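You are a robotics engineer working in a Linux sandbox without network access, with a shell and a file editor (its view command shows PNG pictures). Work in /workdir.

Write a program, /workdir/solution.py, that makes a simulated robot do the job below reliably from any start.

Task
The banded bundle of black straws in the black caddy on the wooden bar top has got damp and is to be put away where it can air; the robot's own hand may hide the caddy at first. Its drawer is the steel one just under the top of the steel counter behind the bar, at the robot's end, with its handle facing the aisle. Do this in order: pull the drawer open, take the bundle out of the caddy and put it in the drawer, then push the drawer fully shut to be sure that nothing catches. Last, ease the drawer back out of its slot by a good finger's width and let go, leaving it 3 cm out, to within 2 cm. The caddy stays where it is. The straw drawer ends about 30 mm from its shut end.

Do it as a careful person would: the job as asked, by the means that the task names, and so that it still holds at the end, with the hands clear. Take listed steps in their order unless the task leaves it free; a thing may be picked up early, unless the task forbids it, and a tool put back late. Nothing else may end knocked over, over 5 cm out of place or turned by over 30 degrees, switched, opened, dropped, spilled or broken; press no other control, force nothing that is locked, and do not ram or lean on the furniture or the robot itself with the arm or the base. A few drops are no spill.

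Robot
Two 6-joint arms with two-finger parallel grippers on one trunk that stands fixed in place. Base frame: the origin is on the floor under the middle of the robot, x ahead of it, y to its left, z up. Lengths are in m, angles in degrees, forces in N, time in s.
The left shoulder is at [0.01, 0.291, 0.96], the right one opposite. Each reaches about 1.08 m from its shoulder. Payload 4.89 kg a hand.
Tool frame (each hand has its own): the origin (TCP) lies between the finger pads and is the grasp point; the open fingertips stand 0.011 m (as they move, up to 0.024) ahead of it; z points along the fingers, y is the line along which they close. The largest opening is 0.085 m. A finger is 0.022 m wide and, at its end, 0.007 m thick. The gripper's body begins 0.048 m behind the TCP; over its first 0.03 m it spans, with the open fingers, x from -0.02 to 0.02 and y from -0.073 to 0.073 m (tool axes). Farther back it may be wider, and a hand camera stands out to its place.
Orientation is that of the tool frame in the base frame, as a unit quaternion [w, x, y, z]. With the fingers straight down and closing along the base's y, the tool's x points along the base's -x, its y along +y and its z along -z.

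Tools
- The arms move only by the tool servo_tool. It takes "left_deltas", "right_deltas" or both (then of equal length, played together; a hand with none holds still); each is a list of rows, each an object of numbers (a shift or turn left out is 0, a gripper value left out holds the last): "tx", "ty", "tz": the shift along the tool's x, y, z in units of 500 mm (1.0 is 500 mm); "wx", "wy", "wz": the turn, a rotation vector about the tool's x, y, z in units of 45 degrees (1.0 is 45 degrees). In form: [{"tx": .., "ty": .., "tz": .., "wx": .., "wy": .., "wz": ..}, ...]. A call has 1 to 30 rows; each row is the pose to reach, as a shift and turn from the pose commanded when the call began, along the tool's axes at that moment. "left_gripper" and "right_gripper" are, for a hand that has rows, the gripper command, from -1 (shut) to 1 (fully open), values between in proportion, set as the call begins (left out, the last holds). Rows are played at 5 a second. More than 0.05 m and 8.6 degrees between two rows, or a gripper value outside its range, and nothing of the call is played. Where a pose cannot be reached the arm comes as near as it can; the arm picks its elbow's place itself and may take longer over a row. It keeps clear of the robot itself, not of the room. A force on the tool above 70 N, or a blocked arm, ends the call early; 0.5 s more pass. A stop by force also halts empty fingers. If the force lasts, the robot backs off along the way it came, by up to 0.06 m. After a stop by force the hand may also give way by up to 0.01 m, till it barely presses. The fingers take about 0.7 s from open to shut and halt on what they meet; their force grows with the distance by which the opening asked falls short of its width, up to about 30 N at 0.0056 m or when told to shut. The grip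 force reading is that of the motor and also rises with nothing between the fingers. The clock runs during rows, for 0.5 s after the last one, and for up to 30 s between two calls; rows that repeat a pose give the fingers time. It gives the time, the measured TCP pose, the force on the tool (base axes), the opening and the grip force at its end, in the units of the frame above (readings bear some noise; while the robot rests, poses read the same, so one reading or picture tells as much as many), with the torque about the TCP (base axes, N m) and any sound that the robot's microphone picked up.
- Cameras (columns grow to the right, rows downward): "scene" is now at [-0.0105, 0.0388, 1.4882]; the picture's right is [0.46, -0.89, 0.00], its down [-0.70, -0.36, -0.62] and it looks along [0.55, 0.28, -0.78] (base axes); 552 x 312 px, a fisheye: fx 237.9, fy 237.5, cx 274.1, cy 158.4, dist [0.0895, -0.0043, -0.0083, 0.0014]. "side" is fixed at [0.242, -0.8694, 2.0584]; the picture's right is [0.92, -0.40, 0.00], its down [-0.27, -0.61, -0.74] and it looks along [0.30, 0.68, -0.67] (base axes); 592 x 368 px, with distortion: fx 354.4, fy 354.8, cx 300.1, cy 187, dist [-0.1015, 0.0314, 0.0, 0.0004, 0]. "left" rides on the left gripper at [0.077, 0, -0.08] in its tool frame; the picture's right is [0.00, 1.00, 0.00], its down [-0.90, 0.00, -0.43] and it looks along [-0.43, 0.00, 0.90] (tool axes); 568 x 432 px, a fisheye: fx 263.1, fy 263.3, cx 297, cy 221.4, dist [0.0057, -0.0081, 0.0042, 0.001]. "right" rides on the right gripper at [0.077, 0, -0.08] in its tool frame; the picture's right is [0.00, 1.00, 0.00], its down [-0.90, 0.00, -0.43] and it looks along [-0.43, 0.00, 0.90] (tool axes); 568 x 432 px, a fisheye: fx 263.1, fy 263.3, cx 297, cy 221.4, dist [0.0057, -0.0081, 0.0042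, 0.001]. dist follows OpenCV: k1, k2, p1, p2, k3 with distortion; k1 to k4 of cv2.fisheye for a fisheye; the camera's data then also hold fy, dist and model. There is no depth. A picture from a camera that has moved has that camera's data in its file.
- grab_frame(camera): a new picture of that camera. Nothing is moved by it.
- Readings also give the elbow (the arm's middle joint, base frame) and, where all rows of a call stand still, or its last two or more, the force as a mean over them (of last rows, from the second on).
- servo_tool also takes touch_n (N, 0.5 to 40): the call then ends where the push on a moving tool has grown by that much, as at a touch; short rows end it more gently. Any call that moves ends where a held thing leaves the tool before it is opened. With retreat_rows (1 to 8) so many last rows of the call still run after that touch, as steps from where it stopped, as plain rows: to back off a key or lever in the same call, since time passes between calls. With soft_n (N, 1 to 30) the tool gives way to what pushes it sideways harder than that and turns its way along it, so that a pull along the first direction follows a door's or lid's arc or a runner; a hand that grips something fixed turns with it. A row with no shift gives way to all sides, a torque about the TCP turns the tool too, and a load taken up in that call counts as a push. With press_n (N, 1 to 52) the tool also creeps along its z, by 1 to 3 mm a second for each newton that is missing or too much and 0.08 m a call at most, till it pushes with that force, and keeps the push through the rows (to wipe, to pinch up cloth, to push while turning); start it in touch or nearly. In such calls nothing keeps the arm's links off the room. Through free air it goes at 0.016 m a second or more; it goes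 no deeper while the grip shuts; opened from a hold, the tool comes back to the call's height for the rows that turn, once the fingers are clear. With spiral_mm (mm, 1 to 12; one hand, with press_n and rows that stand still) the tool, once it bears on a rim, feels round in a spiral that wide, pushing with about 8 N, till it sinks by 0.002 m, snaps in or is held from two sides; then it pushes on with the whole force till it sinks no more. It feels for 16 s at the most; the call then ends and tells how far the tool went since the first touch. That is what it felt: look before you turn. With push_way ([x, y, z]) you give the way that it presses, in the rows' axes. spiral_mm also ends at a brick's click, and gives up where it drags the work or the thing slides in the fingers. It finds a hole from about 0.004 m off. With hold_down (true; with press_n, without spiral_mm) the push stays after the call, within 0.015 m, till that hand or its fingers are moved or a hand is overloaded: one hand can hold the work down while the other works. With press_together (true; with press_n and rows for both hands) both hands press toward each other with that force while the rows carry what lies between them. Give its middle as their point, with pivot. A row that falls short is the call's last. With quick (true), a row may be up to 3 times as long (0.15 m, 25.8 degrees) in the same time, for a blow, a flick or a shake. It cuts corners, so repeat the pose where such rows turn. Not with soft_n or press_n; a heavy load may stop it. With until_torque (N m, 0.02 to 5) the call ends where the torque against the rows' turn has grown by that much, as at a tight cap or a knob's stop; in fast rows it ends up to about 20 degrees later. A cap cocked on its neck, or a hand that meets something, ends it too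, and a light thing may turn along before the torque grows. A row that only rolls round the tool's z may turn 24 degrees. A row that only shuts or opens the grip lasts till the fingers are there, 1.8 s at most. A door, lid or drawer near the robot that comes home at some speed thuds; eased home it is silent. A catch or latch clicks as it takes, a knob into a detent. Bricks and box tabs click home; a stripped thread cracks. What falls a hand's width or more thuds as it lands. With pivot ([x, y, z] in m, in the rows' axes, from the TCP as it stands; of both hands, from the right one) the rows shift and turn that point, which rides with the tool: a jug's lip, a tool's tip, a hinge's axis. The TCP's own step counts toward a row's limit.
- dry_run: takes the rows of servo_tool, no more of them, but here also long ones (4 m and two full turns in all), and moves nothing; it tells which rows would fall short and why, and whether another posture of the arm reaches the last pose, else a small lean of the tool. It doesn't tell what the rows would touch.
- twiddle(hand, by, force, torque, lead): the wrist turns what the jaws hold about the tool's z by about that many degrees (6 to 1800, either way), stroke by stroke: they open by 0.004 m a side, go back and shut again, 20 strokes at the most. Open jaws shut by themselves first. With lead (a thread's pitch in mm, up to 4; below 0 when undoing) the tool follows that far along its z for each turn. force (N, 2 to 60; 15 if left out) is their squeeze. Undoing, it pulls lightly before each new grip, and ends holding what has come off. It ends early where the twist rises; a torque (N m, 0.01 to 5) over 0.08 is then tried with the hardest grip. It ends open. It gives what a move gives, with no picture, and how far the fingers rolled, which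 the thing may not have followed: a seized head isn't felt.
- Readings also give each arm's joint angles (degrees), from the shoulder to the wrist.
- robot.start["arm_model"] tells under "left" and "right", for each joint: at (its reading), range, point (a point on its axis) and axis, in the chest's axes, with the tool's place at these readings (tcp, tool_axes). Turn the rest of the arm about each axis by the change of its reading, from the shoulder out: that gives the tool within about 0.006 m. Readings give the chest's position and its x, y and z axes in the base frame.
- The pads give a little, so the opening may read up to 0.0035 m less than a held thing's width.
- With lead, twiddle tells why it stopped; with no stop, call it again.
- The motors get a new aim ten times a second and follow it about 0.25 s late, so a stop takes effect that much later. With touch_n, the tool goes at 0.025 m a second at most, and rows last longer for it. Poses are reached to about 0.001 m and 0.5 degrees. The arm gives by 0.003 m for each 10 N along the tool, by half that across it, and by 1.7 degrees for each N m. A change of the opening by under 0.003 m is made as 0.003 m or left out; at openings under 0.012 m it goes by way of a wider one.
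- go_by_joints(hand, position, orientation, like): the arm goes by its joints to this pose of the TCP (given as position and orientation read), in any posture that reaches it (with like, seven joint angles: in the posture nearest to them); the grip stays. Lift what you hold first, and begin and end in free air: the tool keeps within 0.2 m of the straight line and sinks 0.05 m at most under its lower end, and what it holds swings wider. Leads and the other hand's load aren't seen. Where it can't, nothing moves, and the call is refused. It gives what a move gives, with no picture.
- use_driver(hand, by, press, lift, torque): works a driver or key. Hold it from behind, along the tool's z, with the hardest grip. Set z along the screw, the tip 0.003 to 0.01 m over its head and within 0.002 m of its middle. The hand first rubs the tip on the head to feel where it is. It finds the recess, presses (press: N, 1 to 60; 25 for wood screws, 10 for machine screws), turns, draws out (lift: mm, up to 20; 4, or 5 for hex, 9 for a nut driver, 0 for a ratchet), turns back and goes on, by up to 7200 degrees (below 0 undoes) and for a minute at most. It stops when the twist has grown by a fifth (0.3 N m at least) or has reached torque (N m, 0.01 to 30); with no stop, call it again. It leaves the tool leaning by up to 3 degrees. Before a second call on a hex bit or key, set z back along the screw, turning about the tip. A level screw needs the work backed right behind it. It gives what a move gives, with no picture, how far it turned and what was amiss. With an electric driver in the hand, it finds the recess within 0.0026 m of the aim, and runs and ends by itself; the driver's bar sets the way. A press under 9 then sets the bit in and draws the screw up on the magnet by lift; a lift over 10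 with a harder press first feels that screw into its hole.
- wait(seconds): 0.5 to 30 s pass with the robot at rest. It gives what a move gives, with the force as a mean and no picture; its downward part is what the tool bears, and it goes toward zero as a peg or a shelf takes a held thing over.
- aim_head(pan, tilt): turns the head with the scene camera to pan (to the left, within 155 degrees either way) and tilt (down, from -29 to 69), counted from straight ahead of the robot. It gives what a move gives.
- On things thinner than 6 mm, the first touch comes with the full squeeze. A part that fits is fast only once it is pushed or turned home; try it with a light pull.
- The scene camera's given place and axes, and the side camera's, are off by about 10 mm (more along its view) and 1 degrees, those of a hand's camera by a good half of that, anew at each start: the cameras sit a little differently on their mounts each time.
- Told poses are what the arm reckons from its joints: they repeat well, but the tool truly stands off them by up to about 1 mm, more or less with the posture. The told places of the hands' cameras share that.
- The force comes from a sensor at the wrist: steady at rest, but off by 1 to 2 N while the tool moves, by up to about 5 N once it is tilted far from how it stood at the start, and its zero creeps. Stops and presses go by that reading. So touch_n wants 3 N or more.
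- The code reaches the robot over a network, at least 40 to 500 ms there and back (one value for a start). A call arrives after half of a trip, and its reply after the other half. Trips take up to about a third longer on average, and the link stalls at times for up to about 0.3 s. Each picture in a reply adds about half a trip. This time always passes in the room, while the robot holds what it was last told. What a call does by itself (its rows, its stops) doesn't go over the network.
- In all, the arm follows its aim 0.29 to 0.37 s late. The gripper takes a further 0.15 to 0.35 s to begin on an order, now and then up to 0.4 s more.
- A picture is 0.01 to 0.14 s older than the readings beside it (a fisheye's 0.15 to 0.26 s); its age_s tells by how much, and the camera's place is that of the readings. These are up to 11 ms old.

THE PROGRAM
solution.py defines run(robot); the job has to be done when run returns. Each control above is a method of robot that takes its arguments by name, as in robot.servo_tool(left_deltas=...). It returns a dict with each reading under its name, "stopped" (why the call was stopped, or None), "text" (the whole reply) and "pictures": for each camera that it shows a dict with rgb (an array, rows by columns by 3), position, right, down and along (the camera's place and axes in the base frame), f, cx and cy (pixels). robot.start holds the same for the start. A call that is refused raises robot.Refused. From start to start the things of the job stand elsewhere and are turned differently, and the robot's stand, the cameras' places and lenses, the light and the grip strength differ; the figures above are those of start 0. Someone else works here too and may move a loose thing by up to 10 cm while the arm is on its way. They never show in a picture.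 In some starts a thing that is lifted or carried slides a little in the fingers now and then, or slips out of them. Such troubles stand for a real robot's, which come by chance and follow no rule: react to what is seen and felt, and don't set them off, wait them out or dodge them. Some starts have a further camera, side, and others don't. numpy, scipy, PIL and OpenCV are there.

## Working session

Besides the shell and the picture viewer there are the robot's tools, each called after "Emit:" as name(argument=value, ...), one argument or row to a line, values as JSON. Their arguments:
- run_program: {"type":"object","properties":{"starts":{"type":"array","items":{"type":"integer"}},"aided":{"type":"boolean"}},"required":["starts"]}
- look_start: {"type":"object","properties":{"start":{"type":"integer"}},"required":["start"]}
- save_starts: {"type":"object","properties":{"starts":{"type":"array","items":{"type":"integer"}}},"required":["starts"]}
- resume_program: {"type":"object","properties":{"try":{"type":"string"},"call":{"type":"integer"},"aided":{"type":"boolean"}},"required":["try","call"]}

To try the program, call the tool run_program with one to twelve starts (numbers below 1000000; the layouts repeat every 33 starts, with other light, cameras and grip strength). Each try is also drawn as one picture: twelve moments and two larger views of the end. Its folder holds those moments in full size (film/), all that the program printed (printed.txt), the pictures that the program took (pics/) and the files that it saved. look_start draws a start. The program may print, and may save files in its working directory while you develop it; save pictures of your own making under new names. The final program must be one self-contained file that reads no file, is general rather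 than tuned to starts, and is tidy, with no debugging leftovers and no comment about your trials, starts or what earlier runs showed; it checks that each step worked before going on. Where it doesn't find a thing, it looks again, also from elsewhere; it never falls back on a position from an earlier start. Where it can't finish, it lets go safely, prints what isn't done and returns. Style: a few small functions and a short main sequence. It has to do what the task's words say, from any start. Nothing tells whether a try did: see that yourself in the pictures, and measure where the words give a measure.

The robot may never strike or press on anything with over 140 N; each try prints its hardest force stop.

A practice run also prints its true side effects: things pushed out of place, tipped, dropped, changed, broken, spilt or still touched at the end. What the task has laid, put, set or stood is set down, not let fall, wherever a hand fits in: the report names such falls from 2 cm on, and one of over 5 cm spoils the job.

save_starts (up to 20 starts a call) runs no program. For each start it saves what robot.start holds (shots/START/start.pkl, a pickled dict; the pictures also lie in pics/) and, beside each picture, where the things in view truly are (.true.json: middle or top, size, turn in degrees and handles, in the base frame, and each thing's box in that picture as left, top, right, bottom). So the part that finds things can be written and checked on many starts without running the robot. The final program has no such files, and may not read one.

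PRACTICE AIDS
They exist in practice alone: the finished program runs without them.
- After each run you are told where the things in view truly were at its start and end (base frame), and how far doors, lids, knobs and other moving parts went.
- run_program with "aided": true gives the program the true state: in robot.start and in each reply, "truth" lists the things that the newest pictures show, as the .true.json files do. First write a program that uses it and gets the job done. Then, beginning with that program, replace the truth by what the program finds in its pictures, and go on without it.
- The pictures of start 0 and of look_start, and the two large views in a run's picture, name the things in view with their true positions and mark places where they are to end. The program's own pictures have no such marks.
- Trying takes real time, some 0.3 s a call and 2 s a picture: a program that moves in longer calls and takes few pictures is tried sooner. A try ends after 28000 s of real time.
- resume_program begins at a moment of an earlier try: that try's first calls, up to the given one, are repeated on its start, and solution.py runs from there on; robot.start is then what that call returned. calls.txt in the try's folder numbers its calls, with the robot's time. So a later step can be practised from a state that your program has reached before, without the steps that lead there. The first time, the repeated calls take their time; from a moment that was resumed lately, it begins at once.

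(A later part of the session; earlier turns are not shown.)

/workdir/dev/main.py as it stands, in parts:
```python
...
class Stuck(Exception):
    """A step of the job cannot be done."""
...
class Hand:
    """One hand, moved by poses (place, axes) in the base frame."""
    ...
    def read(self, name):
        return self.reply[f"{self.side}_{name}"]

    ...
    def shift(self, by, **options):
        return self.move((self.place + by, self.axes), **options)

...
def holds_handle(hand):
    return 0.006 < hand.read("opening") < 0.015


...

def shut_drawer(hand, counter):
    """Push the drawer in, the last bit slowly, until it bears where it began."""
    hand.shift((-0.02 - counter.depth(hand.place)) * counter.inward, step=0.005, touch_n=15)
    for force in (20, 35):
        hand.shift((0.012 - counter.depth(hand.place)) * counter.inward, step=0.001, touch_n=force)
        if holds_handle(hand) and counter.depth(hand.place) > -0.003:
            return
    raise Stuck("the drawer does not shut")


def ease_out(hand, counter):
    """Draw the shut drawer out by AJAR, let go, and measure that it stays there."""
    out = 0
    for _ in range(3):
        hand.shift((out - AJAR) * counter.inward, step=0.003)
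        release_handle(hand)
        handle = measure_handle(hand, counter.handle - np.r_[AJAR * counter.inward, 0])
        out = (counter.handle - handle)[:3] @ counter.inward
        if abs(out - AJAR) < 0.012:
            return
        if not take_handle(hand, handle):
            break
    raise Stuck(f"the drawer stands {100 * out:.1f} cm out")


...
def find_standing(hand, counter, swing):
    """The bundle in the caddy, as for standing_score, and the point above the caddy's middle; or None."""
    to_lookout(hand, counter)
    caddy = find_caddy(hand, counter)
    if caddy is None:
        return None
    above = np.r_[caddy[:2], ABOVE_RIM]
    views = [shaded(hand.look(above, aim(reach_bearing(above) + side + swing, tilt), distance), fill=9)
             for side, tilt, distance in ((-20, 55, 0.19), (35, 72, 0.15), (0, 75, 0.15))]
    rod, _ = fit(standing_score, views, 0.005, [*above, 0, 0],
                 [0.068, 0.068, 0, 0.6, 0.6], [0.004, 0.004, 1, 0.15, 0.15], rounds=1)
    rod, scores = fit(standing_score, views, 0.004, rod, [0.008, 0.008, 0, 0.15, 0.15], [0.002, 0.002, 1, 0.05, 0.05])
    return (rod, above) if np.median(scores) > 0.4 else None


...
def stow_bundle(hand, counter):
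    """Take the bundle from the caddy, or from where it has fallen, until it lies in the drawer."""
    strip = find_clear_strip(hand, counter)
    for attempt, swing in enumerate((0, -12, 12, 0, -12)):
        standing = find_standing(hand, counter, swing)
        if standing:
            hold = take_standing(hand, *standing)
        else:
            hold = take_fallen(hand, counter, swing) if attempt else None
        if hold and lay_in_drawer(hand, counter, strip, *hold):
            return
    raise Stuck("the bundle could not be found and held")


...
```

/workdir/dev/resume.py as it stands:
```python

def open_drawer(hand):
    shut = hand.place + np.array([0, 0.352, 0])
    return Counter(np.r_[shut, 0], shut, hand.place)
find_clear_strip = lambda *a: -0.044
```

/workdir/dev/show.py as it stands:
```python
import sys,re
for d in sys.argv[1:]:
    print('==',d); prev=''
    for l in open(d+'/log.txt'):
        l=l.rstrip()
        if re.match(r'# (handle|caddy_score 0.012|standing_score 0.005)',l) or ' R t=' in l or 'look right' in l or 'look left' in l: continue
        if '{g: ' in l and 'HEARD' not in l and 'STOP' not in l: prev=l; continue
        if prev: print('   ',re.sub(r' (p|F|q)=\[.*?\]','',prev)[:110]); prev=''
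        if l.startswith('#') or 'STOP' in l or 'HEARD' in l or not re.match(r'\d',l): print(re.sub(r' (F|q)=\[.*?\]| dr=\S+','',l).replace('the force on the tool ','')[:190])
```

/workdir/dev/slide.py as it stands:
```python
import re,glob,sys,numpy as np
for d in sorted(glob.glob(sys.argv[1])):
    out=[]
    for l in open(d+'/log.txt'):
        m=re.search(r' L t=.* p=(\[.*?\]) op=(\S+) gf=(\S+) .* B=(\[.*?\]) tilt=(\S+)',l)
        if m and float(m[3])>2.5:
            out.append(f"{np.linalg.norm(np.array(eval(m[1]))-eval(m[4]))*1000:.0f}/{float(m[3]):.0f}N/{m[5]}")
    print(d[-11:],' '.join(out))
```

```bash
cd /workdir/dev && cp main.py ../solution.py; grep " R t=" ../runs/028_start28/log.txt | sed 's/ q=.*dr=/ dr=/' | cut -c1-220 | tail -15; python3 show.py ../runs/028_start22 | cut -c1-190; python3 slide.py '../runs/028*'
```

```text
10 R t=16 4  p=[0.7244, -0.1449, 0.7987] op=0.0384 gf=0.1 F=[1.5, -0.8, 3.4] dr=0.0  
11 R t=19 2 {touch_n: 5} p=[0.7239, -0.1106, 0.7736] op=0.0381 gf=0.0 F=[1.6, -2.1, 2.1] dr=-0.0 STOP in row 2 (right hand): the force on the tool changed by as much as was asked; the  
12 R t=20 1  p=[0.7244, -0.114, 0.7764] op=0.0384 gf=0.1 F=[1.8, -0.8, 2.9] dr=-0.0  
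13 R t=22 5 {soft_n: 3, g: 0.0} p=[0.7235, -0.1134, 0.7774] op=0.0096 gf=24.7 F=[0.0, 0.3, 6.1] dr=0.0002  
14 R t=25 8  p=[0.7234, -0.142, 0.7776] op=0.0096 gf=24.2 F=[-1.3, 2.6, 4.7] dr=0.029  
15 R t=30 22 {soft_n: 6} p=[0.7235, -0.4651, 0.7773] op=0.0096 gf=24.6 F=[-2.0, 2.9, -0.7] dr=0.3518  
56 R t=124 30 {touch_n: 15} p=[0.7236, -0.3195, 0.7775] op=0.0096 gf=24.4 F=[-2.9, -3.9, 3.7] dr=0.2058  
57 R t=131 30 {touch_n: 15} p=[0.7234, -0.167, 0.7778] op=0.0096 gf=24.9 F=[-0.5, -4.0, 2.5] dr=0.0535  
58 R t=133 7 {touch_n: 15} p=[0.7237, -0.1343, 0.7778] op=0.0096 gf=25.3 F=[-1.8, -4.0, 5.8] dr=0.0207  
59 R t=136 30 {touch_n: 20} p=[0.7237, -0.1144, 0.7777] op=0.0096 gf=25.1 F=[2.3, 4.7, 2.8] dr=0.0008 STOP in row 12 (right hand): the force on the tool changed by as much as was asked; the HEARD thud
60 R t=139 11  p=[0.7237, -0.1448, 0.7776] op=0.0096 gf=25.1 F=[-0.1, 2.4, 5.9] dr=0.0313  
61 R t=142 5 {g: 0.03} p=[0.7237, -0.1449, 0.7776] op=0.0304 gf=0.1 F=[1.8, -0.6, 2.5] dr=0.0314  
62 R t=144 4  p=[0.7248, -0.2112, 0.8235] op=0.0304 gf=0.1 F=[1.1, -0.5, 2.5] dr=0.0314  
63 R t=145 3  p=[0.7614, -0.2875, 0.8152] op=0.0304 gf=0.0 F=[2.5, -0.7, 3.6] dr=0.0314  
65 R t=147 5  p=[0.7599, -0.2125, 0.8468] op=0.0304 gf=0.0 F=[1.3, -0.2, 1.3] dr=0.0314  
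== ../runs/028_start22
# strip -0.04399999999999982
    19 L t=36 5 {g: 0.085} op=0.0853 gf=0.0 B=[0.926, 0.478, 1.209] tilt=0 yaw=-179.0 dr=0.3529
# caddy_score 0.005 [ 0.9374  0.4905  1.1575 -3.8312] [0.77] 0.0s
# standing_score 0.004 [ 0.9294  0.4725  1.257   0.05   -0.0875] [0.68 0.9  0.82] 0.1s
# standing_score 0.004 [ 0.9224  0.4745  1.257   0.05   -0.0875] [0.73] 0.0s
    46 L t=84 5 {g: 0.0337} op=0.0385 gf=10.3 B=[0.926, 0.474, 1.209] tilt=1 yaw=-179.0 dr=0.3532
    52 L t=100 5 {g: 0.0315} op=0.0365 gf=10.7 B=[0.617, 0.063, 1.029] tilt=75 yaw=156.0 dr=0.3532
55 L t=111 24 {touch_n: 4} p=[0.562, -0.1562, 0.7455] op=0.0355 gf=10.3 B=[0.61, -0.157, 0.746] tilt=89 yaw=86.0 STOP in row 17 (left hand): changed by as much as was asked; the
    56 L t=113 5 {g: 0.056} op=0.0555 gf=0.0 B=[0.61, -0.157, 0.738] tilt=89 yaw=88.0 dr=0.3533
# bundle_score 0.006 [ 0.6186 -0.1521  0.72    1.25    0.    ] [0.93] 0.2s
028_start22 49/5N/1 49/5N/1 49/8N/1 49/10N/1 49/10N/0 49/9N/24 49/5N/75 48/6N/75 48/8N/75 48/11N/75 48/10N/89 48/9N/89 48/10N/89
028_start28 49/6N/0 49/9N/0 49/13N/0 49/12N/0 49/12N/25 49/11N/76 50/11N/90 49/11N/90 49/11N/89
```

```bash
cd /workdir/dev && grep " R t=" ../runs/028_start28/log.txt | sed -n '/^5[6-9] \|^60 /p' | cut -c1-330; cat main.py > ../solution.py; cat >> ../solution.py <<'E'

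def run(robot):
    h = Hand(robot, "right")
    def say():
        d = [t.get("now") for t in h.reply.get("truth", []) if t["name"] == "straw drawer" and "now" in t]
        print(h.reply["clock"], h.read("position"), h.read("force"), h.read("ft_torque"), d, h.reply.get("heard", ""), h.reply["stopped"] or "")
    say()
    for k in range(12):
        h.shift(np.array([0, 0.0029, 0]), step=0.001, touch_n=20); say()
        if h.reply["stopped"]: print(h.reply["text"][:700]); break
E
```

```text
56 R t=124 30 {touch_n: 15} p=[0.7236, -0.3195, 0.7775] op=0.0096 gf=24.4 F=[-2.9, -3.9, 3.7] q=[-19.8, 46.2, 0.0, 92.0, 112.6, 40.2, -32.4] B=[0.723, -0.004, 0.738] tilt=89 yaw=88.0 dr=0.2058  
57 R t=131 30 {touch_n: 15} p=[0.7234, -0.167, 0.7778] op=0.0096 gf=24.9 F=[-0.5, -4.0, 2.5] q=[-6.8, 48.0, 0.0, 93.9, 131.1, 36.0, -13.2] B=[0.723, 0.148, 0.738] tilt=89 yaw=88.0 dr=0.0535  
58 R t=133 7 {touch_n: 15} p=[0.7237, -0.1343, 0.7778] op=0.0096 gf=25.3 F=[-1.8, -4.0, 5.8] q=[-4.0, 48.9, 0.0, 93.4, 135.3, 35.5, -8.4] B=[0.723, 0.181, 0.738] tilt=89 yaw=88.0 dr=0.0207  
59 R t=136 30 {touch_n: 20} p=[0.7237, -0.1144, 0.7777] op=0.0096 gf=25.1 F=[2.3, 4.7, 2.8] q=[-2.2, 49.6, 0.0, 92.8, 137.7, 35.3, -5.5] B=[0.723, 0.201, 0.738] tilt=89 yaw=88.0 dr=0.0008 STOP in row 12 (right hand): the force on the tool changed by as much as was asked; the HEARD thud
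60 R t=139 11  p=[0.7237, -0.1448, 0.7776] op=0.0096 gf=25.1 F=[-0.1, 2.4, 5.9] q=[-4.9, 48.5, 0.0, 93.7, 134.2, 35.8, -9.7] B=[0.723, 0.171, 0.738] tilt=89 yaw=88.0 dr=0.0313  
```

Emit:
resume_program(
  try="028_start28",
  call=58,
  aided=true,
)

```text
start 28: the program ran to its end; ended at 151 s after 12 calls; force stops 0; side effects: underbar units drawer00 is still touched; picture: runs/029_start28/film.png
truly, at the start (base frame, m): straw drawer middle [0.72, 0.082, 0.755], slid to 0.0 (shut 0.0, open 0.36); banded straw bundle middle [1.028, 0.478, 1.209], turned -179.0 degrees
truly, at the end (base frame, m): straw drawer middle [0.72, 0.082, 0.755], slid to -0.0 (shut 0.0, open 0.36); banded straw bundle middle [0.723, 0.202, 0.738], turned 88.0 degrees; bar towel middle [0.704, 0.12, 0.881], its own corners [[0.761, 0.221, 0.881], [0.758, 0.22, 0.883], [0.757, 0.021, 0.883], [0.759, 0.02, 0.881]], 55% lying open; cleaning cupboard door middle [0.721, -0.07, 0.395], turned to 0.0 degrees (shut 0.0, open 100.0); glasswasher program dial middle [1.1, -0.103, 0.647], turned to 0.0 degrees (shut 0.0, open 240.0)
truly, parts that move: straw drawer slides from 0 (shut) to 360 (open) mm: 0 at the start, 0 to 352.7 on the way, -0 at the end; glasswasher program dial turns from 0 (shut) to 240 (open) degrees: 0 at the start, 0 to 0 on the way, 0 at the end; cleaning cupboard door turns from 0 (shut) to 100 (open) degrees: 0 at the start, 0 to 0 on the way, 0 at the end
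133.2 [0.7238, -0.1341, 0.7776] [-1.8, -4.0, 5.8] [-0.1, 0.15, 0.49] [0.0207]  
134.7 [0.7236, -0.1285, 0.7777] [0.0, 2.5, 4.7] [-0.05, 0.14, 0.12] [0.0153]  
136.1 [0.7235, -0.1218, 0.7777] [3.4, 11.2, 5.3] [-0.09, 0.24, 0.39] [0.0084]  
137.6 [0.7235, -0.1173, 0.7778] [2.3, 17.1, 5.1] [-0.05, 0.04, 0.19] [0.0038]  
139.0 [0.7234, -0.1154, 0.7777] [0.0, 14.1, 5.9] [-0.08, -0.02, 0.24] [0.0019]  
140.4 [0.7236, -0.1145, 0.7777] [0.7, 7.2, 5.6] [-0.09, 0.13, 0.47] [0.0011]  
141.9 [0.7237, -0.114, 0.7777] [0.5, 2.0, 5.5] [-0.12, 0.11, 0.46] [0.0006]  
143.3 [0.7236, -0.1135, 0.7777] [0.9, -2.7, 5.8] [-0.11, 0.08, 0.47] [0.0001]  
144.8 [0.7236, -0.1134, 0.7777] [-2.6, -11.7, 6.0] [-0.06, -0.02, 0.26] [-0.0]  
146.2 [0.7236, -0.1133, 0.7777] [-2.1, -19.0, 5.4] [-0.08, 0.0, 0.29] [-0.0]  
147.7 [0.7236, -0.1133, 0.7777] [-1.8, -26.5, 5.1] [-0.12, 0.04, 0.35] [-0.0]  
149.1 [0.724, -0.1125, 0.7769] [-3.4, -29.2, 3.4] [-0.16, 0.01, 0.41] [-0.0]  
150.5 [0.7243, -0.1103, 0.7754] [-1.7, -32.1, 2.7] [-0.14, -0.03, 0.42] [-0.0]
```

```bash
cd /workdir/dev && cp main.py ../solution.py
```

```text
(no output)
```

```bash
cd /workdir/dev && cp main.py main_v3.py && python3 - <<'E'
s=open('main.py').read()
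old=s[s.index("def shut_drawer("):s.index("def ease_out(")]
new='''def shut_drawer(hand, counter):
    """Push the drawer back to where it began, then press it home: the catch's pull may end a push early."""
    hand.shift((-0.02 - counter.depth(hand.place)) * counter.inward, step=0.005, touch_n=15)
    for force in (20, 20, 35, 35):
        depth = counter.depth(hand.place)
        hand.shift((0.012 - depth) * counter.inward, step=0.001, touch_n=force)
        if depth > -0.003 and holds_handle(hand):
            return
    raise Stuck("the drawer does not shut")


'''
open('main.py','w').write(s.replace(old,new))
E
cat main.py wrap.py resume.py > ../solution.py
```

```text
(no output)
```

Emit:
resume_program(
  try="027_start22",
  call=46,
  aided=true,
)

```text
start 22: the program ran to its end; ended at 362 s after 126 calls; force stops 0; side effects: none; picture: runs/030_start22/film.png
truly, at the start (base frame, m): straw drawer middle [0.62, 0.082, 0.755], slid to 0.0 (shut 0.0, open 0.36); banded straw bundle middle [0.926, 0.478, 1.209], turned -179.0 degrees
truly, at the end (base frame, m): straw drawer middle [0.62, 0.055, 0.755], slid to 0.0275 (shut 0.0, open 0.36); banded straw bundle middle [0.564, 0.167, 0.738], turned 92.0 degrees; tea light middle [0.651, 0.003, 0.727], turned -178.0 degrees; tea light middle [0.59, 0.001, 0.727], turned -176.0 degrees; tea light middle [0.71, 0.001, 0.727], turned -180.0 degrees; tea light middle [0.53, 0.003, 0.727], turned 172.0 degrees; bar towel middle [0.604, 0.12, 0.881], its own corners [[0.661, 0.221, 0.881], [0.658, 0.22, 0.883], [0.657, 0.021, 0.883], [0.659, 0.02, 0.881]], 55% lying open; tea light middle [0.471, 0.003, 0.727], turned 179.0 degrees; tea light middle [0.65, 0.092, 0.727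], turned -178.0 degrees; tea light middle [0.59, 0.092, 0.727], turned -177.0 degrees; tea light middle [0.71, 0.091, 0.727], turned -173.0 degrees; glasswasher power button middle [0.9, -0.094, 0.641], slid to -0.0 (shut 0.0, open 0.002); tea light middle [0.531, 0.093, 0.727], turned -177.0 degrees; tea light middle [0.77, 0.092, 0.727], turned 179.0 degrees; tea light middle [0.47, 0.092, 0.727], turned -180.0 degrees; glasswasher program dial middle [1.0, -0.103, 0.647], turned to 0.0 degrees (shut 0.0, open 240.0)
truly, parts that move: straw drawer slides from 0 (shut) to 360 (open) mm: 0 at the start, 0 to 352.9 on the way, 27.5 at the end; glasswasher program dial turns from 0 (shut) to 240 (open) degrees: 0 at the start, 0 to 0 on the way, 0 at the end; cleaning cupboard door turns from 0 (shut) to 100 (open) degrees: 0 at the start, 0 to 0 on the way, 0 at the end; glasswasher power button slides from 0 (shut) to 2 (open) mm: -0 at the start, -0 to -0 on the way, -0 at the end
```

```bash
cd /workdir/dev && cp main.py ../solution.py; python3 show.py ../runs/030_start22 | cut -c1-190; python3 slide.py '../runs/030*'; grep " R t=" ../runs/030_start22/log.txt | sed 's/ q=.*dr=/ dr=/' | cut -c1-170 | head -7
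```

```text
== ../runs/030_start22
    2 L t=90 5 {g: 0.085} op=0.0853 gf=0.1 B=[0.756, 0.127, 0.898] tilt=89 yaw=19.0 dr=0.3527
# caddy_score 0.005 [ 0.9328  0.4925  1.1575 -3.75  ] [0.78] 0.0s
# standing_score 0.004 [ 0.8708  0.5035  1.257  -0.075   0.1125] [0.27 0.37 0.26] 0.1s
    12 L t=112 5 {g: 0.085} op=0.0853 gf=0.0 B=[0.756, 0.127, 0.898] tilt=89 yaw=19.0 dr=0.3527
# caddy_score 0.005 [ 0.9328  0.4925  1.1575 -3.75  ] [0.77] 0.0s
# standing_score 0.004 [0.8538 0.555  1.257  0.125  0.35  ] [0.41 0.38 0.1 ] 0.1s
    22 L t=132 5 {g: 0.085} op=0.0853 gf=0.0 B=[0.756, 0.127, 0.898] tilt=89 yaw=19.0 dr=0.3528
# bundle_score 0.011 [  0.7528   0.1155   0.88   110.       0.    ] [0.87] 1.5s
# bundle_score 0.006 [  0.7513   0.126    0.88   105.5      0.    ] [0.85 0.91] 0.1s
    28 L t=142 5 {g: 0.06} op=0.06 gf=0.0 B=[0.756, 0.127, 0.898] tilt=89 yaw=19.0 dr=0.3528
30 L t=153 22 {touch_n: 4} p=[0.7515, 0.1262, 0.8998] op=0.06 gf=0.0 B=[0.756, 0.127, 0.898] tilt=89 yaw=19.0 STOP in row 22 (left hand): changed by as much as was asked; the
    32 L t=156 5 {g: 0.045} op=0.0452 gf=0.2 B=[0.756, 0.127, 0.898] tilt=89 yaw=19.0 dr=0.3528
33 L t=157 3 {touch_n: 4} p=[0.7517, 0.1264, 0.9027] op=0.0452 gf=0.0 B=[0.756, 0.127, 0.898] tilt=89 yaw=19.0 STOP in row 3 (left hand): changed by as much as was asked; the c
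    55 L t=200 5 {g: 0.0298} op=0.0348 gf=10.7 B=[0.752, 0.126, 0.898] tilt=89 yaw=18.0 dr=0.3528
57 L t=204 12  p=[0.7035, 0.0815, 1.0779] op=0.0293 gf=0.1 B=[0.748, 0.05, 0.898] tilt=89 yaw=35.0 STOP in row 5 (left hand): the held thing left the tool; the commanded pose is now the  HEA
    59 L t=210 5 {g: 0.085} op=0.0853 gf=0.1 B=[0.748, 0.05, 0.898] tilt=89 yaw=35.0 dr=0.3528
# caddy_score 0.005 [ 0.9373  0.4905  1.1575 -3.75  ] [0.8] 0.0s
# standing_score 0.004 [ 0.9158  0.4785  1.257  -0.125  -0.0375] [0.17 0.44 0.12] 0.1s
    69 L t=229 5 {g: 0.085} op=0.0853 gf=0.1 B=[0.748, 0.05, 0.898] tilt=89 yaw=35.0 dr=0.3528
# bundle_score 0.011 [  0.7428   0.0455   0.88   120.       0.    ] [0.85] 1.2s
# bundle_score 0.006 [  0.7458   0.0425   0.88   121.5      0.    ] [0.82 0.9 ] 0.2s
    75 L t=240 5 {g: 0.06} op=0.06 gf=0.1 B=[0.748, 0.05, 0.898] tilt=89 yaw=35.0 dr=0.3528
77 L t=252 22 {touch_n: 4} p=[0.7461, 0.0426, 0.8991] op=0.0605 gf=0.2 B=[0.748, 0.05, 0.898] tilt=89 yaw=35.0 STOP in row 22 (left hand): changed by as much as was asked; the
    79 L t=255 5 {g: 0.045} op=0.0455 gf=1.2 B=[0.747, 0.05, 0.898] tilt=89 yaw=34.0 dr=0.3528
80 L t=256 2 {touch_n: 4} p=[0.7461, 0.0425, 0.902] op=0.0452 gf=0.4 B=[0.747, 0.05, 0.898] tilt=89 yaw=34.0 STOP in row 2 (left hand): changed by as much as was asked; the c
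    105 L t=304 5 {g: 0.0302} op=0.0348 gf=10.4 B=[0.743, 0.047, 0.898] tilt=89 yaw=33.0 dr=0.3529
110 L t=320 24 {touch_n: 4} p=[0.5627, -0.1579, 0.7501] op=0.0348 gf=10.6 B=[0.563, -0.158, 0.738] tilt=89 yaw=92.0 STOP in row 16 (left hand): changed by as much as was asked; the
    111 L t=322 5 {g: 0.056} op=0.056 gf=0.1 B=[0.563, -0.158, 0.738] tilt=89 yaw=92.0 dr=0.3529
# bundle_score 0.006 [   0.5708   -0.1645    0.72   -181.25      0.    ] [0.95] 0.1s
030_start22 7/5N/89 7/6N/89 7/8N/89 7/11N/89 7/11N/89 8/6N/89 8/6N/89 8/8N/89 8/10N/89 9/11N/89 12/10N/68 13/10N/89 12/10N/89 12/11N/89
115 R t=332 30 {touch_n: 15} p=[0.6131, -0.3181, 0.776] op=0.0095 gf=29.0 F=[-3.9, -2.8, -0.2] dr=0.2049  
116 R t=339 30 {touch_n: 15} p=[0.6131, -0.1695, 0.7762] op=0.0095 gf=28.8 F=[2.5, -2.4, -0.8] dr=0.0563  
117 R t=341 7 {touch_n: 15} p=[0.6131, -0.1341, 0.7761] op=0.0095 gf=28.7 F=[3.7, -2.3, -3.5] dr=0.0211  
118 R t=348 30 {touch_n: 20} p=[0.613, -0.1132, 0.7761] op=0.0095 gf=28.7 F=[1.5, -1.2, -0.3] dr=-0.0 STOP in row 30 (right hand): the force on the tool changed by as muc
119 R t=350 11 {touch_n: 20} p=[0.613, -0.1132, 0.7761] op=0.0095 gf=28.9 F=[2.0, -1.7, -1.1] dr=-0.0 STOP in row 9 (right hand): the force on the tool changed by as much
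120 R t=353 11  p=[0.6128, -0.1406, 0.7762] op=0.0095 gf=28.6 F=[2.9, 3.9, -1.3] dr=0.0275  
121 R t=356 5 {g: 0.03} p=[0.6128, -0.1406, 0.7762] op=0.03 gf=0.1 F=[-2.3, 1.2, -1.0] dr=0.0275  
```

```bash
cd /workdir/dev && sed -i 's/if np.median(scores) > 0.4 else None/if np.median(scores) > 0.5 else None/; s/enumerate((0, -12, 12, 0, -12))/enumerate((0, -12, 12) * 2)/' main.py && cp main.py ../solution.py && md5sum ../solution.py && sed -n '/^# The drawer/,$p' ../solution.py
```

```text
f49cff08733adf16cd43381c5f46ad05  ../solution.py
# The drawer

def handle_axes(yaw, dip):
    """Tool axes that face the counter, dip below level, and close across the handle."""
    return Rotation.from_euler("ZXY", [yaw, 90 - dip, 180], degrees=True).as_matrix()


def find_handle(hand):
    """Look at the counter's front from the aisle until two views agree on the handle."""
    views = []
    for place, dip in (([0.58, -0.42, 1.2], 50), ([0.68, -0.45, 0.98], 25),
                       ([0.5, -0.4, 1.05], 35), ([0.8, -0.4, 1.1], 45)):
        views.append(shaded(hand.look(np.array(place), handle_axes(0, dip)), colour=2))
        if len(views) > 1:
            handle, scores = fit(handle_score, views[-2:], 0.005, [0.65, 0, HANDLE_Z, 0],
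                                 [0.3, 0.3, 0.015, 10], [0.015, 0.005, 0.005, 10])
            if scores.min() > 0.5:
                return handle
    raise Stuck("the drawer's handle was not found")


def measure_handle(hand, guess):
    """The handle's x, y, z and yaw from two close views."""
    for aside in (0.035, 0, 0.06):
        target = guess[:3] + aside * level(guess[3])
        views = [shaded(hand.look(target, handle_axes(guess[3], dip), distance), colour=2)
                 for dip, distance in ((15, 0.15), (45, 0.1))]
        handle, scores = fit(handle_score, views, 0.005, guess, [0.025, 0.04, 0.015, 8], [0.005, 0.003, 0.003, 4])
        if scores.min() > 0.5:
            return handle
    raise Stuck("the drawer's handle was not seen from close by")


def holds_handle(hand):
    return 0.006 < hand.read("opening") < 0.015


def take_handle(hand, handle):
    """Feel for the drawer's front with the fingers round the handle, then shut them."""
    axes = handle_axes(handle[3], 35)
    ahead = axes[:, 2]
    hand.grip(0.038)
    if hand.move((handle[:3] - 0.08 * ahead, axes), (handle[:3] - 0.04 * ahead, axes)):
        hand.shift(0.06 * ahead, touch_n=5)
        hand.back_off(0.004)
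        hand.grip(0, soft_n=3)
    return holds_handle(hand)


def release_handle(hand):
    hand.grip(0.03)
    hand.back_off(0.08)


def open_drawer(hand):
    """Pull the drawer wide open and keep hold of it."""
    handle = find_handle(hand)
    for _ in range(3):
        handle = measure_handle(hand, handle)
        if take_handle(hand, handle):
            shut, outward = hand.place, level(handle[3] - 90)
            hand.shift(0.03 * outward, step=0.004)
            if holds_handle(hand):
                hand.shift((WIDE_OPEN - (hand.place - shut) @ outward) * outward, step=0.015, soft_n=6)
                if holds_handle(hand) and np.linalg.norm(hand.place - shut) > WIDE_OPEN - 0.02:
                    return Counter(handle, shut, hand.place)
                raise Stuck("the drawer did not open far enough")
        release_handle(hand)
    raise Stuck("the fingers got no hold on the handle")


def shut_drawer(hand, counter):
    """Push the drawer back to where it began, then press it home: the catch's pull may end a push early."""
    hand.shift((-0.02 - counter.depth(hand.place)) * counter.inward, step=0.005, touch_n=15)
    for force in (20, 20, 35, 35):
        depth = counter.depth(hand.place)
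        hand.shift((0.012 - depth) * counter.inward, step=0.001, touch_n=force)
        if depth > -0.003 and holds_handle(hand):
            return
    raise Stuck("the drawer does not shut")


def ease_out(hand, counter):
    """Draw the shut drawer out by AJAR, let go, and measure that it stays there."""
    out = 0
    for _ in range(3):
        hand.shift((out - AJAR) * counter.inward, step=0.003)
        release_handle(hand)
        handle = measure_handle(hand, counter.handle - np.r_[AJAR * counter.inward, 0])
        out = (counter.handle - handle)[:3] @ counter.inward
        if abs(out - AJAR) < 0.012:
            return
        if not take_handle(hand, handle):
            break
    raise Stuck(f"the drawer stands {100 * out:.1f} cm out")


# The bundle

def to_lookout(hand, counter):
    """Bring the empty hand high over the counter, its wrist unwound, and open it."""
    risen = np.r_[hand.place[:2], max(hand.place[2], 1.05)]
    hand.move((risen, hand.axes), (counter.at(-0.1, 0.15, 1.35), aim(counter.yaw, 20, 45)))
    hand.grip(0.085)


def find_clear_strip(hand, counter):
    """How far inward the barest strip of the open drawer's floor lies."""
    view = shaded(hand.look(counter.at(-0.12, -0.03, 1.12), aim(counter.yaw - 20, 0)))
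    inwards = np.arange(-0.25, -0.01, 0.002)
    alongs = np.arange(-0.13, 0.13, 0.002)
    floor = shade(view, np.array([[counter.at(a, i, DRAWER_Z) for a in alongs] for i in inwards]))
    clutter = np.nan_to_num(np.hypot(*np.gradient(floor)), nan=1).mean(1)
    return inwards[16 + np.convolve(clutter, np.ones(33), "valid").argmin()]


def find_caddy(hand, counter):
    """The caddy's x, y, z and yaw, seen along the bar top; None if no view shows it."""
    middle = counter.at(0.25, 0.66, BAR_Z + CADDY_SIZE[2] / 2)
    for along, inward, side in ((-0.15, 0.64, 0), (0, 0.4, 30), (-0.1, 0.75, -15)):
        views = [shaded(hand.look(counter.at(along, inward, 1.48), aim(counter.yaw + side, 45)))]
        caddy, _ = fit(caddy_score, views, 0.012, [*middle, counter.yaw],
                       [0.45, 0.22, 0, 30], [0.012, 0.012, 1, 30], rounds=1)
        caddy, scores = fit(caddy_score, views, 0.005, caddy, [0.05, 0.03, 0, 45], [0.005, 0.005, 1, 15])
        if scores[0] > 0.45:
            return caddy
    return None


def reach_bearing(place):
    return bearing(place - LEFT_BASE) - 5


def find_standing(hand, counter, swing):
    """The bundle in the caddy, as for standing_score, and the point above the caddy's middle; or None."""
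    to_lookout(hand, counter)
    caddy = find_caddy(hand, counter)
    if caddy is None:
        return None
    above = np.r_[caddy[:2], ABOVE_RIM]
    views = [shaded(hand.look(above, aim(reach_bearing(above) + side + swing, tilt), distance), fill=9)
             for side, tilt, distance in ((-20, 55, 0.19), (35, 72, 0.15), (0, 75, 0.15))]
    rod, _ = fit(standing_score, views, 0.005, [*above, 0, 0],
                 [0.068, 0.068, 0, 0.6, 0.6], [0.004, 0.004, 1, 0.15, 0.15], rounds=1)
    rod, scores = fit(standing_score, views, 0.004, rod, [0.008, 0.008, 0, 0.15, 0.15], [0.002, 0.002, 1, 0.05, 0.05])
    return (rod, above) if np.median(scores) > 0.5 else None


def holds_bundle(hand):
    return hand.read("gripper_force") > 2.5


def tighten(hand):
    """Squeeze in small steps to about half of what cracks straws; tell whether the bundle is held."""
    for squeeze in (0.0031, 0.004, 0.005):
        if hand.read("gripper_force") < 9 and hand.read("opening") > 0.03:
            hand.grip(hand.read("opening") - squeeze)
    return holds_bundle(hand)


def grip_gently(hand):
    """Feel for the bundle's width, then tighten from a light touch; jaws that run into straws crack them.

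    The jaws make no step under 3 mm, so they open again before each narrower try.
    """
    width = 2 * BUNDLE_RADIUS + 0.005
    while width > 0.03:
        asked = width - 0.0009
        hand.grip(asked + 0.005)
        hand.grip(asked)
        width = min(hand.read("opening"), width - 0.0003)
        if hand.read("gripper_force") > 0.6 or hand.read("opening") > asked + 0.0007:
            width = hand.read("opening")
            for margin in (0.005, -0.0002, -0.0033):
                hand.grip(width + margin)
            if holds_bundle(hand):
                return tighten(hand)
            width = hand.read("opening")
    return False


def carry(hand, place, axes, step):
    """Move with the bundle, tightening a grip that slackens; tell whether it is still held."""
    for _ in range(3):
        arrived = hand.move((place, axes), step=step)
        slackened = not holds_bundle(hand)
        if not tighten(hand):
            return False
        if arrived:
            return True
        if not slackened:
            break
    raise Stuck("the arm cannot carry the bundle to the drawer")


def take_standing(hand, rod, above):
    """Lift the bundle out of the caddy. Gives the tilt and roll that lay it flat, or None."""
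    yaw = reach_bearing(above)
    lean = np.degrees(np.arctan(rod[3:] @ level(yaw - 90)[:2]))
    axes = aim(yaw, 75, lean if abs(lean) > 10 else 0)
    last_look = shaded(hand.look(rod[:3], axes, 0.07), fill=15)
    _, scores = fit(standing_score, [last_look], 0.004, rod, [0.004, 0.004, 0, 0, 0], [0.002, 0.002, 1, 1, 1])
    if scores[0] > 0.3 and hand.move((rod[:3] - 0.004 * axes[:, 2], axes), step=0.015) and grip_gently(hand):
        off_wall = np.clip(above - rod[:3], -0.012, 0.012)
        return (15, 180) if carry(hand, hand.place + off_wall + 0.15 * Z, axes, 0.015) else None
    hand.grip(0.085)
    hand.back_off(0.1)
    return None


def axes_for_fallen(counter, middle, axis):
    """Tool axes across the bundle, from above, leaning so as to reach it and to keep off the furniture."""
    away = (middle - LEFT_BASE) * [1, 1, 0]
    lean = np.clip(4 * (np.linalg.norm(away) - 0.8), abs(axis[2]), 1) * unit(away)
    if middle[2] < COUNTER_Z:
        lean += 2.5 * (middle - counter.at(0, -0.14, middle[2]))
    elif middle[2] < BAR_Z:
        lean += max(4.5 * (counter.depth(middle) - 0.23) - lean @ counter.inward, 0) * counter.inward
    ahead = unit(lean - Z)
    across = unit(np.cross(axis * np.sign(axis @ (unit(away) + Z)), ahead))
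    return np.c_[np.cross(across, ahead), across, ahead]


def find_fallen(hand, counter, swing):
    """Search the counter, the drawer and the bar top for the bundle. Gives its middle and axis, or None."""
    for along, inward, height, span in ((0.1, 0.22, COUNTER_Z, [0.32, 0.2]), (0, -0.12, DRAWER_Z, [0.16, 0.16]),
                                        (0.15, 0.65, BAR_Z, [0.4, 0.18])):
        to_lookout(hand, counter)
        area = counter.at(along, inward, height)
        views = [shaded(hand.look(area, aim(counter.yaw + swing, 15), 0.42), fill=2)]
        guess, scores = fit(bundle_score, views, 0.011, [*area, 0, 0],
                            [*span, 0, 180, 90], [0.01, 0.01, 1, 10, 90], rounds=1)
        if scores[0] > 0.45:
            middle, axis = bundle_pose(guess)
            views.append(shaded(hand.look(middle, axes_for_fallen(counter, middle, axis), 0.22), fill=4))
            guess, scores = fit(bundle_score, views, 0.006, guess, [0.048, 0.048, 0, 18, 48], [0.006, 0.006, 1, 6, 12])
            if scores[1] > 0.5:
                return bundle_pose(guess)
    return None


def take_fallen(hand, counter, swing):
    """Pick the bundle up where it has fallen. Gives the tilt and roll that lay it flat, or None."""
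    found = find_fallen(hand, counter, swing)
    if found is None:
        return None
    middle, axis = found
    axes = axes_for_fallen(counter, middle, axis)
    ahead = axes[:, 2]
    if hand.move((middle - 0.2 * ahead, axes)):
        for opening in (0.06, 0.045):
            hand.grip(opening)
            hand.move((middle + 0.005 * ahead, axes), step=0.004, touch_n=4)
            hand.back_off(0.002)
        if (middle - hand.place) @ ahead < 0.025 and grip_gently(hand):
            slant = np.degrees(np.arcsin(abs(axis @ ahead)))
            hold = (min(slant, 15), 180 if abs(axis[2]) > 0.7 else 0)
            return hold if carry(hand, middle - 0.2 * ahead, axes, 0.015) else None
        hand.grip(0.06)
        hand.move((middle - 0.2 * ahead, axes))
    return None


def set_down(hand):
    """Lower the bundle until it bears, let go and rise."""
    hand.move((np.r_[hand.place[:2], DRAWER_Z], hand.axes), step=0.003, touch_n=4)
    hand.grip(0.056)
    hand.shift(0.25 * Z)


def lay_in_drawer(hand, counter, strip, tilt, roll):
    """Carry the bundle over the counter and lay it along the strip; tell whether it is seen lying there."""
    flat = aim(counter.yaw, tilt, roll)
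    way = [(counter.at(0, 0.13, 1.04), aim(counter.yaw, 20, roll / 2), 0.03),
           (counter.at(-0.05, strip, 1), flat, 0.03), (counter.at(-0.05, strip, DRAWER_Z + 0.07), flat, 0.015)]
    if hand.place[2] > BAR_Z + 0.1:
        way.insert(0, (counter.at(0.03, 0.24, 1.35), aim(counter.yaw - 10, 50), 0.03))
    if not all(carry(hand, *leg) for leg in way):
        return False
    set_down(hand)
    views = [shaded(hand.look(hand.place, hand.axes), fill=3)]
    laid = [*counter.at(-0.02, strip, DRAWER_Z), 0, 0]
    _, scores = fit(bundle_score, views, 0.006, laid, [0.08, 0.05, 0, 180, 0], [0.008, 0.004, 1, 5, 1])
    return scores[0] > 0.5


def stow_bundle(hand, counter):
    """Take the bundle from the caddy, or from where it has fallen, until it lies in the drawer."""
    strip = find_clear_strip(hand, counter)
    for attempt, swing in enumerate((0, -12, 12) * 2):
        standing = find_standing(hand, counter, swing)
        if standing:
            hold = take_standing(hand, *standing)
        else:
            hold = take_fallen(hand, counter, swing) if attempt else None
        if hold and lay_in_drawer(hand, counter, strip, *hold):
            return
    raise Stuck("the bundle could not be found and held")


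def let_go(left, right):
    if holds_bundle(left):
        set_down(left)
    if right.read("opening") < 0.02:
        release_handle(right)


def run(robot):
    left, right = Hand(robot, "left"), Hand(robot, "right")
    to_do = ["open the drawer", "put the bundle in it", "push it shut", "leave it 3 cm out"]
    try:
        counter = open_drawer(right)
        to_do.pop(0)
        stow_bundle(left, counter)
        to_do.pop(0)
        shut_drawer(right, counter)
        to_do.pop(0)
        ease_out(right, counter)
    except (Stuck, robot.Refused) as trouble:
        print(f"Stopped: {trouble}. Not done: {', '.join(to_do)}.")
        let_go(left, right)
```

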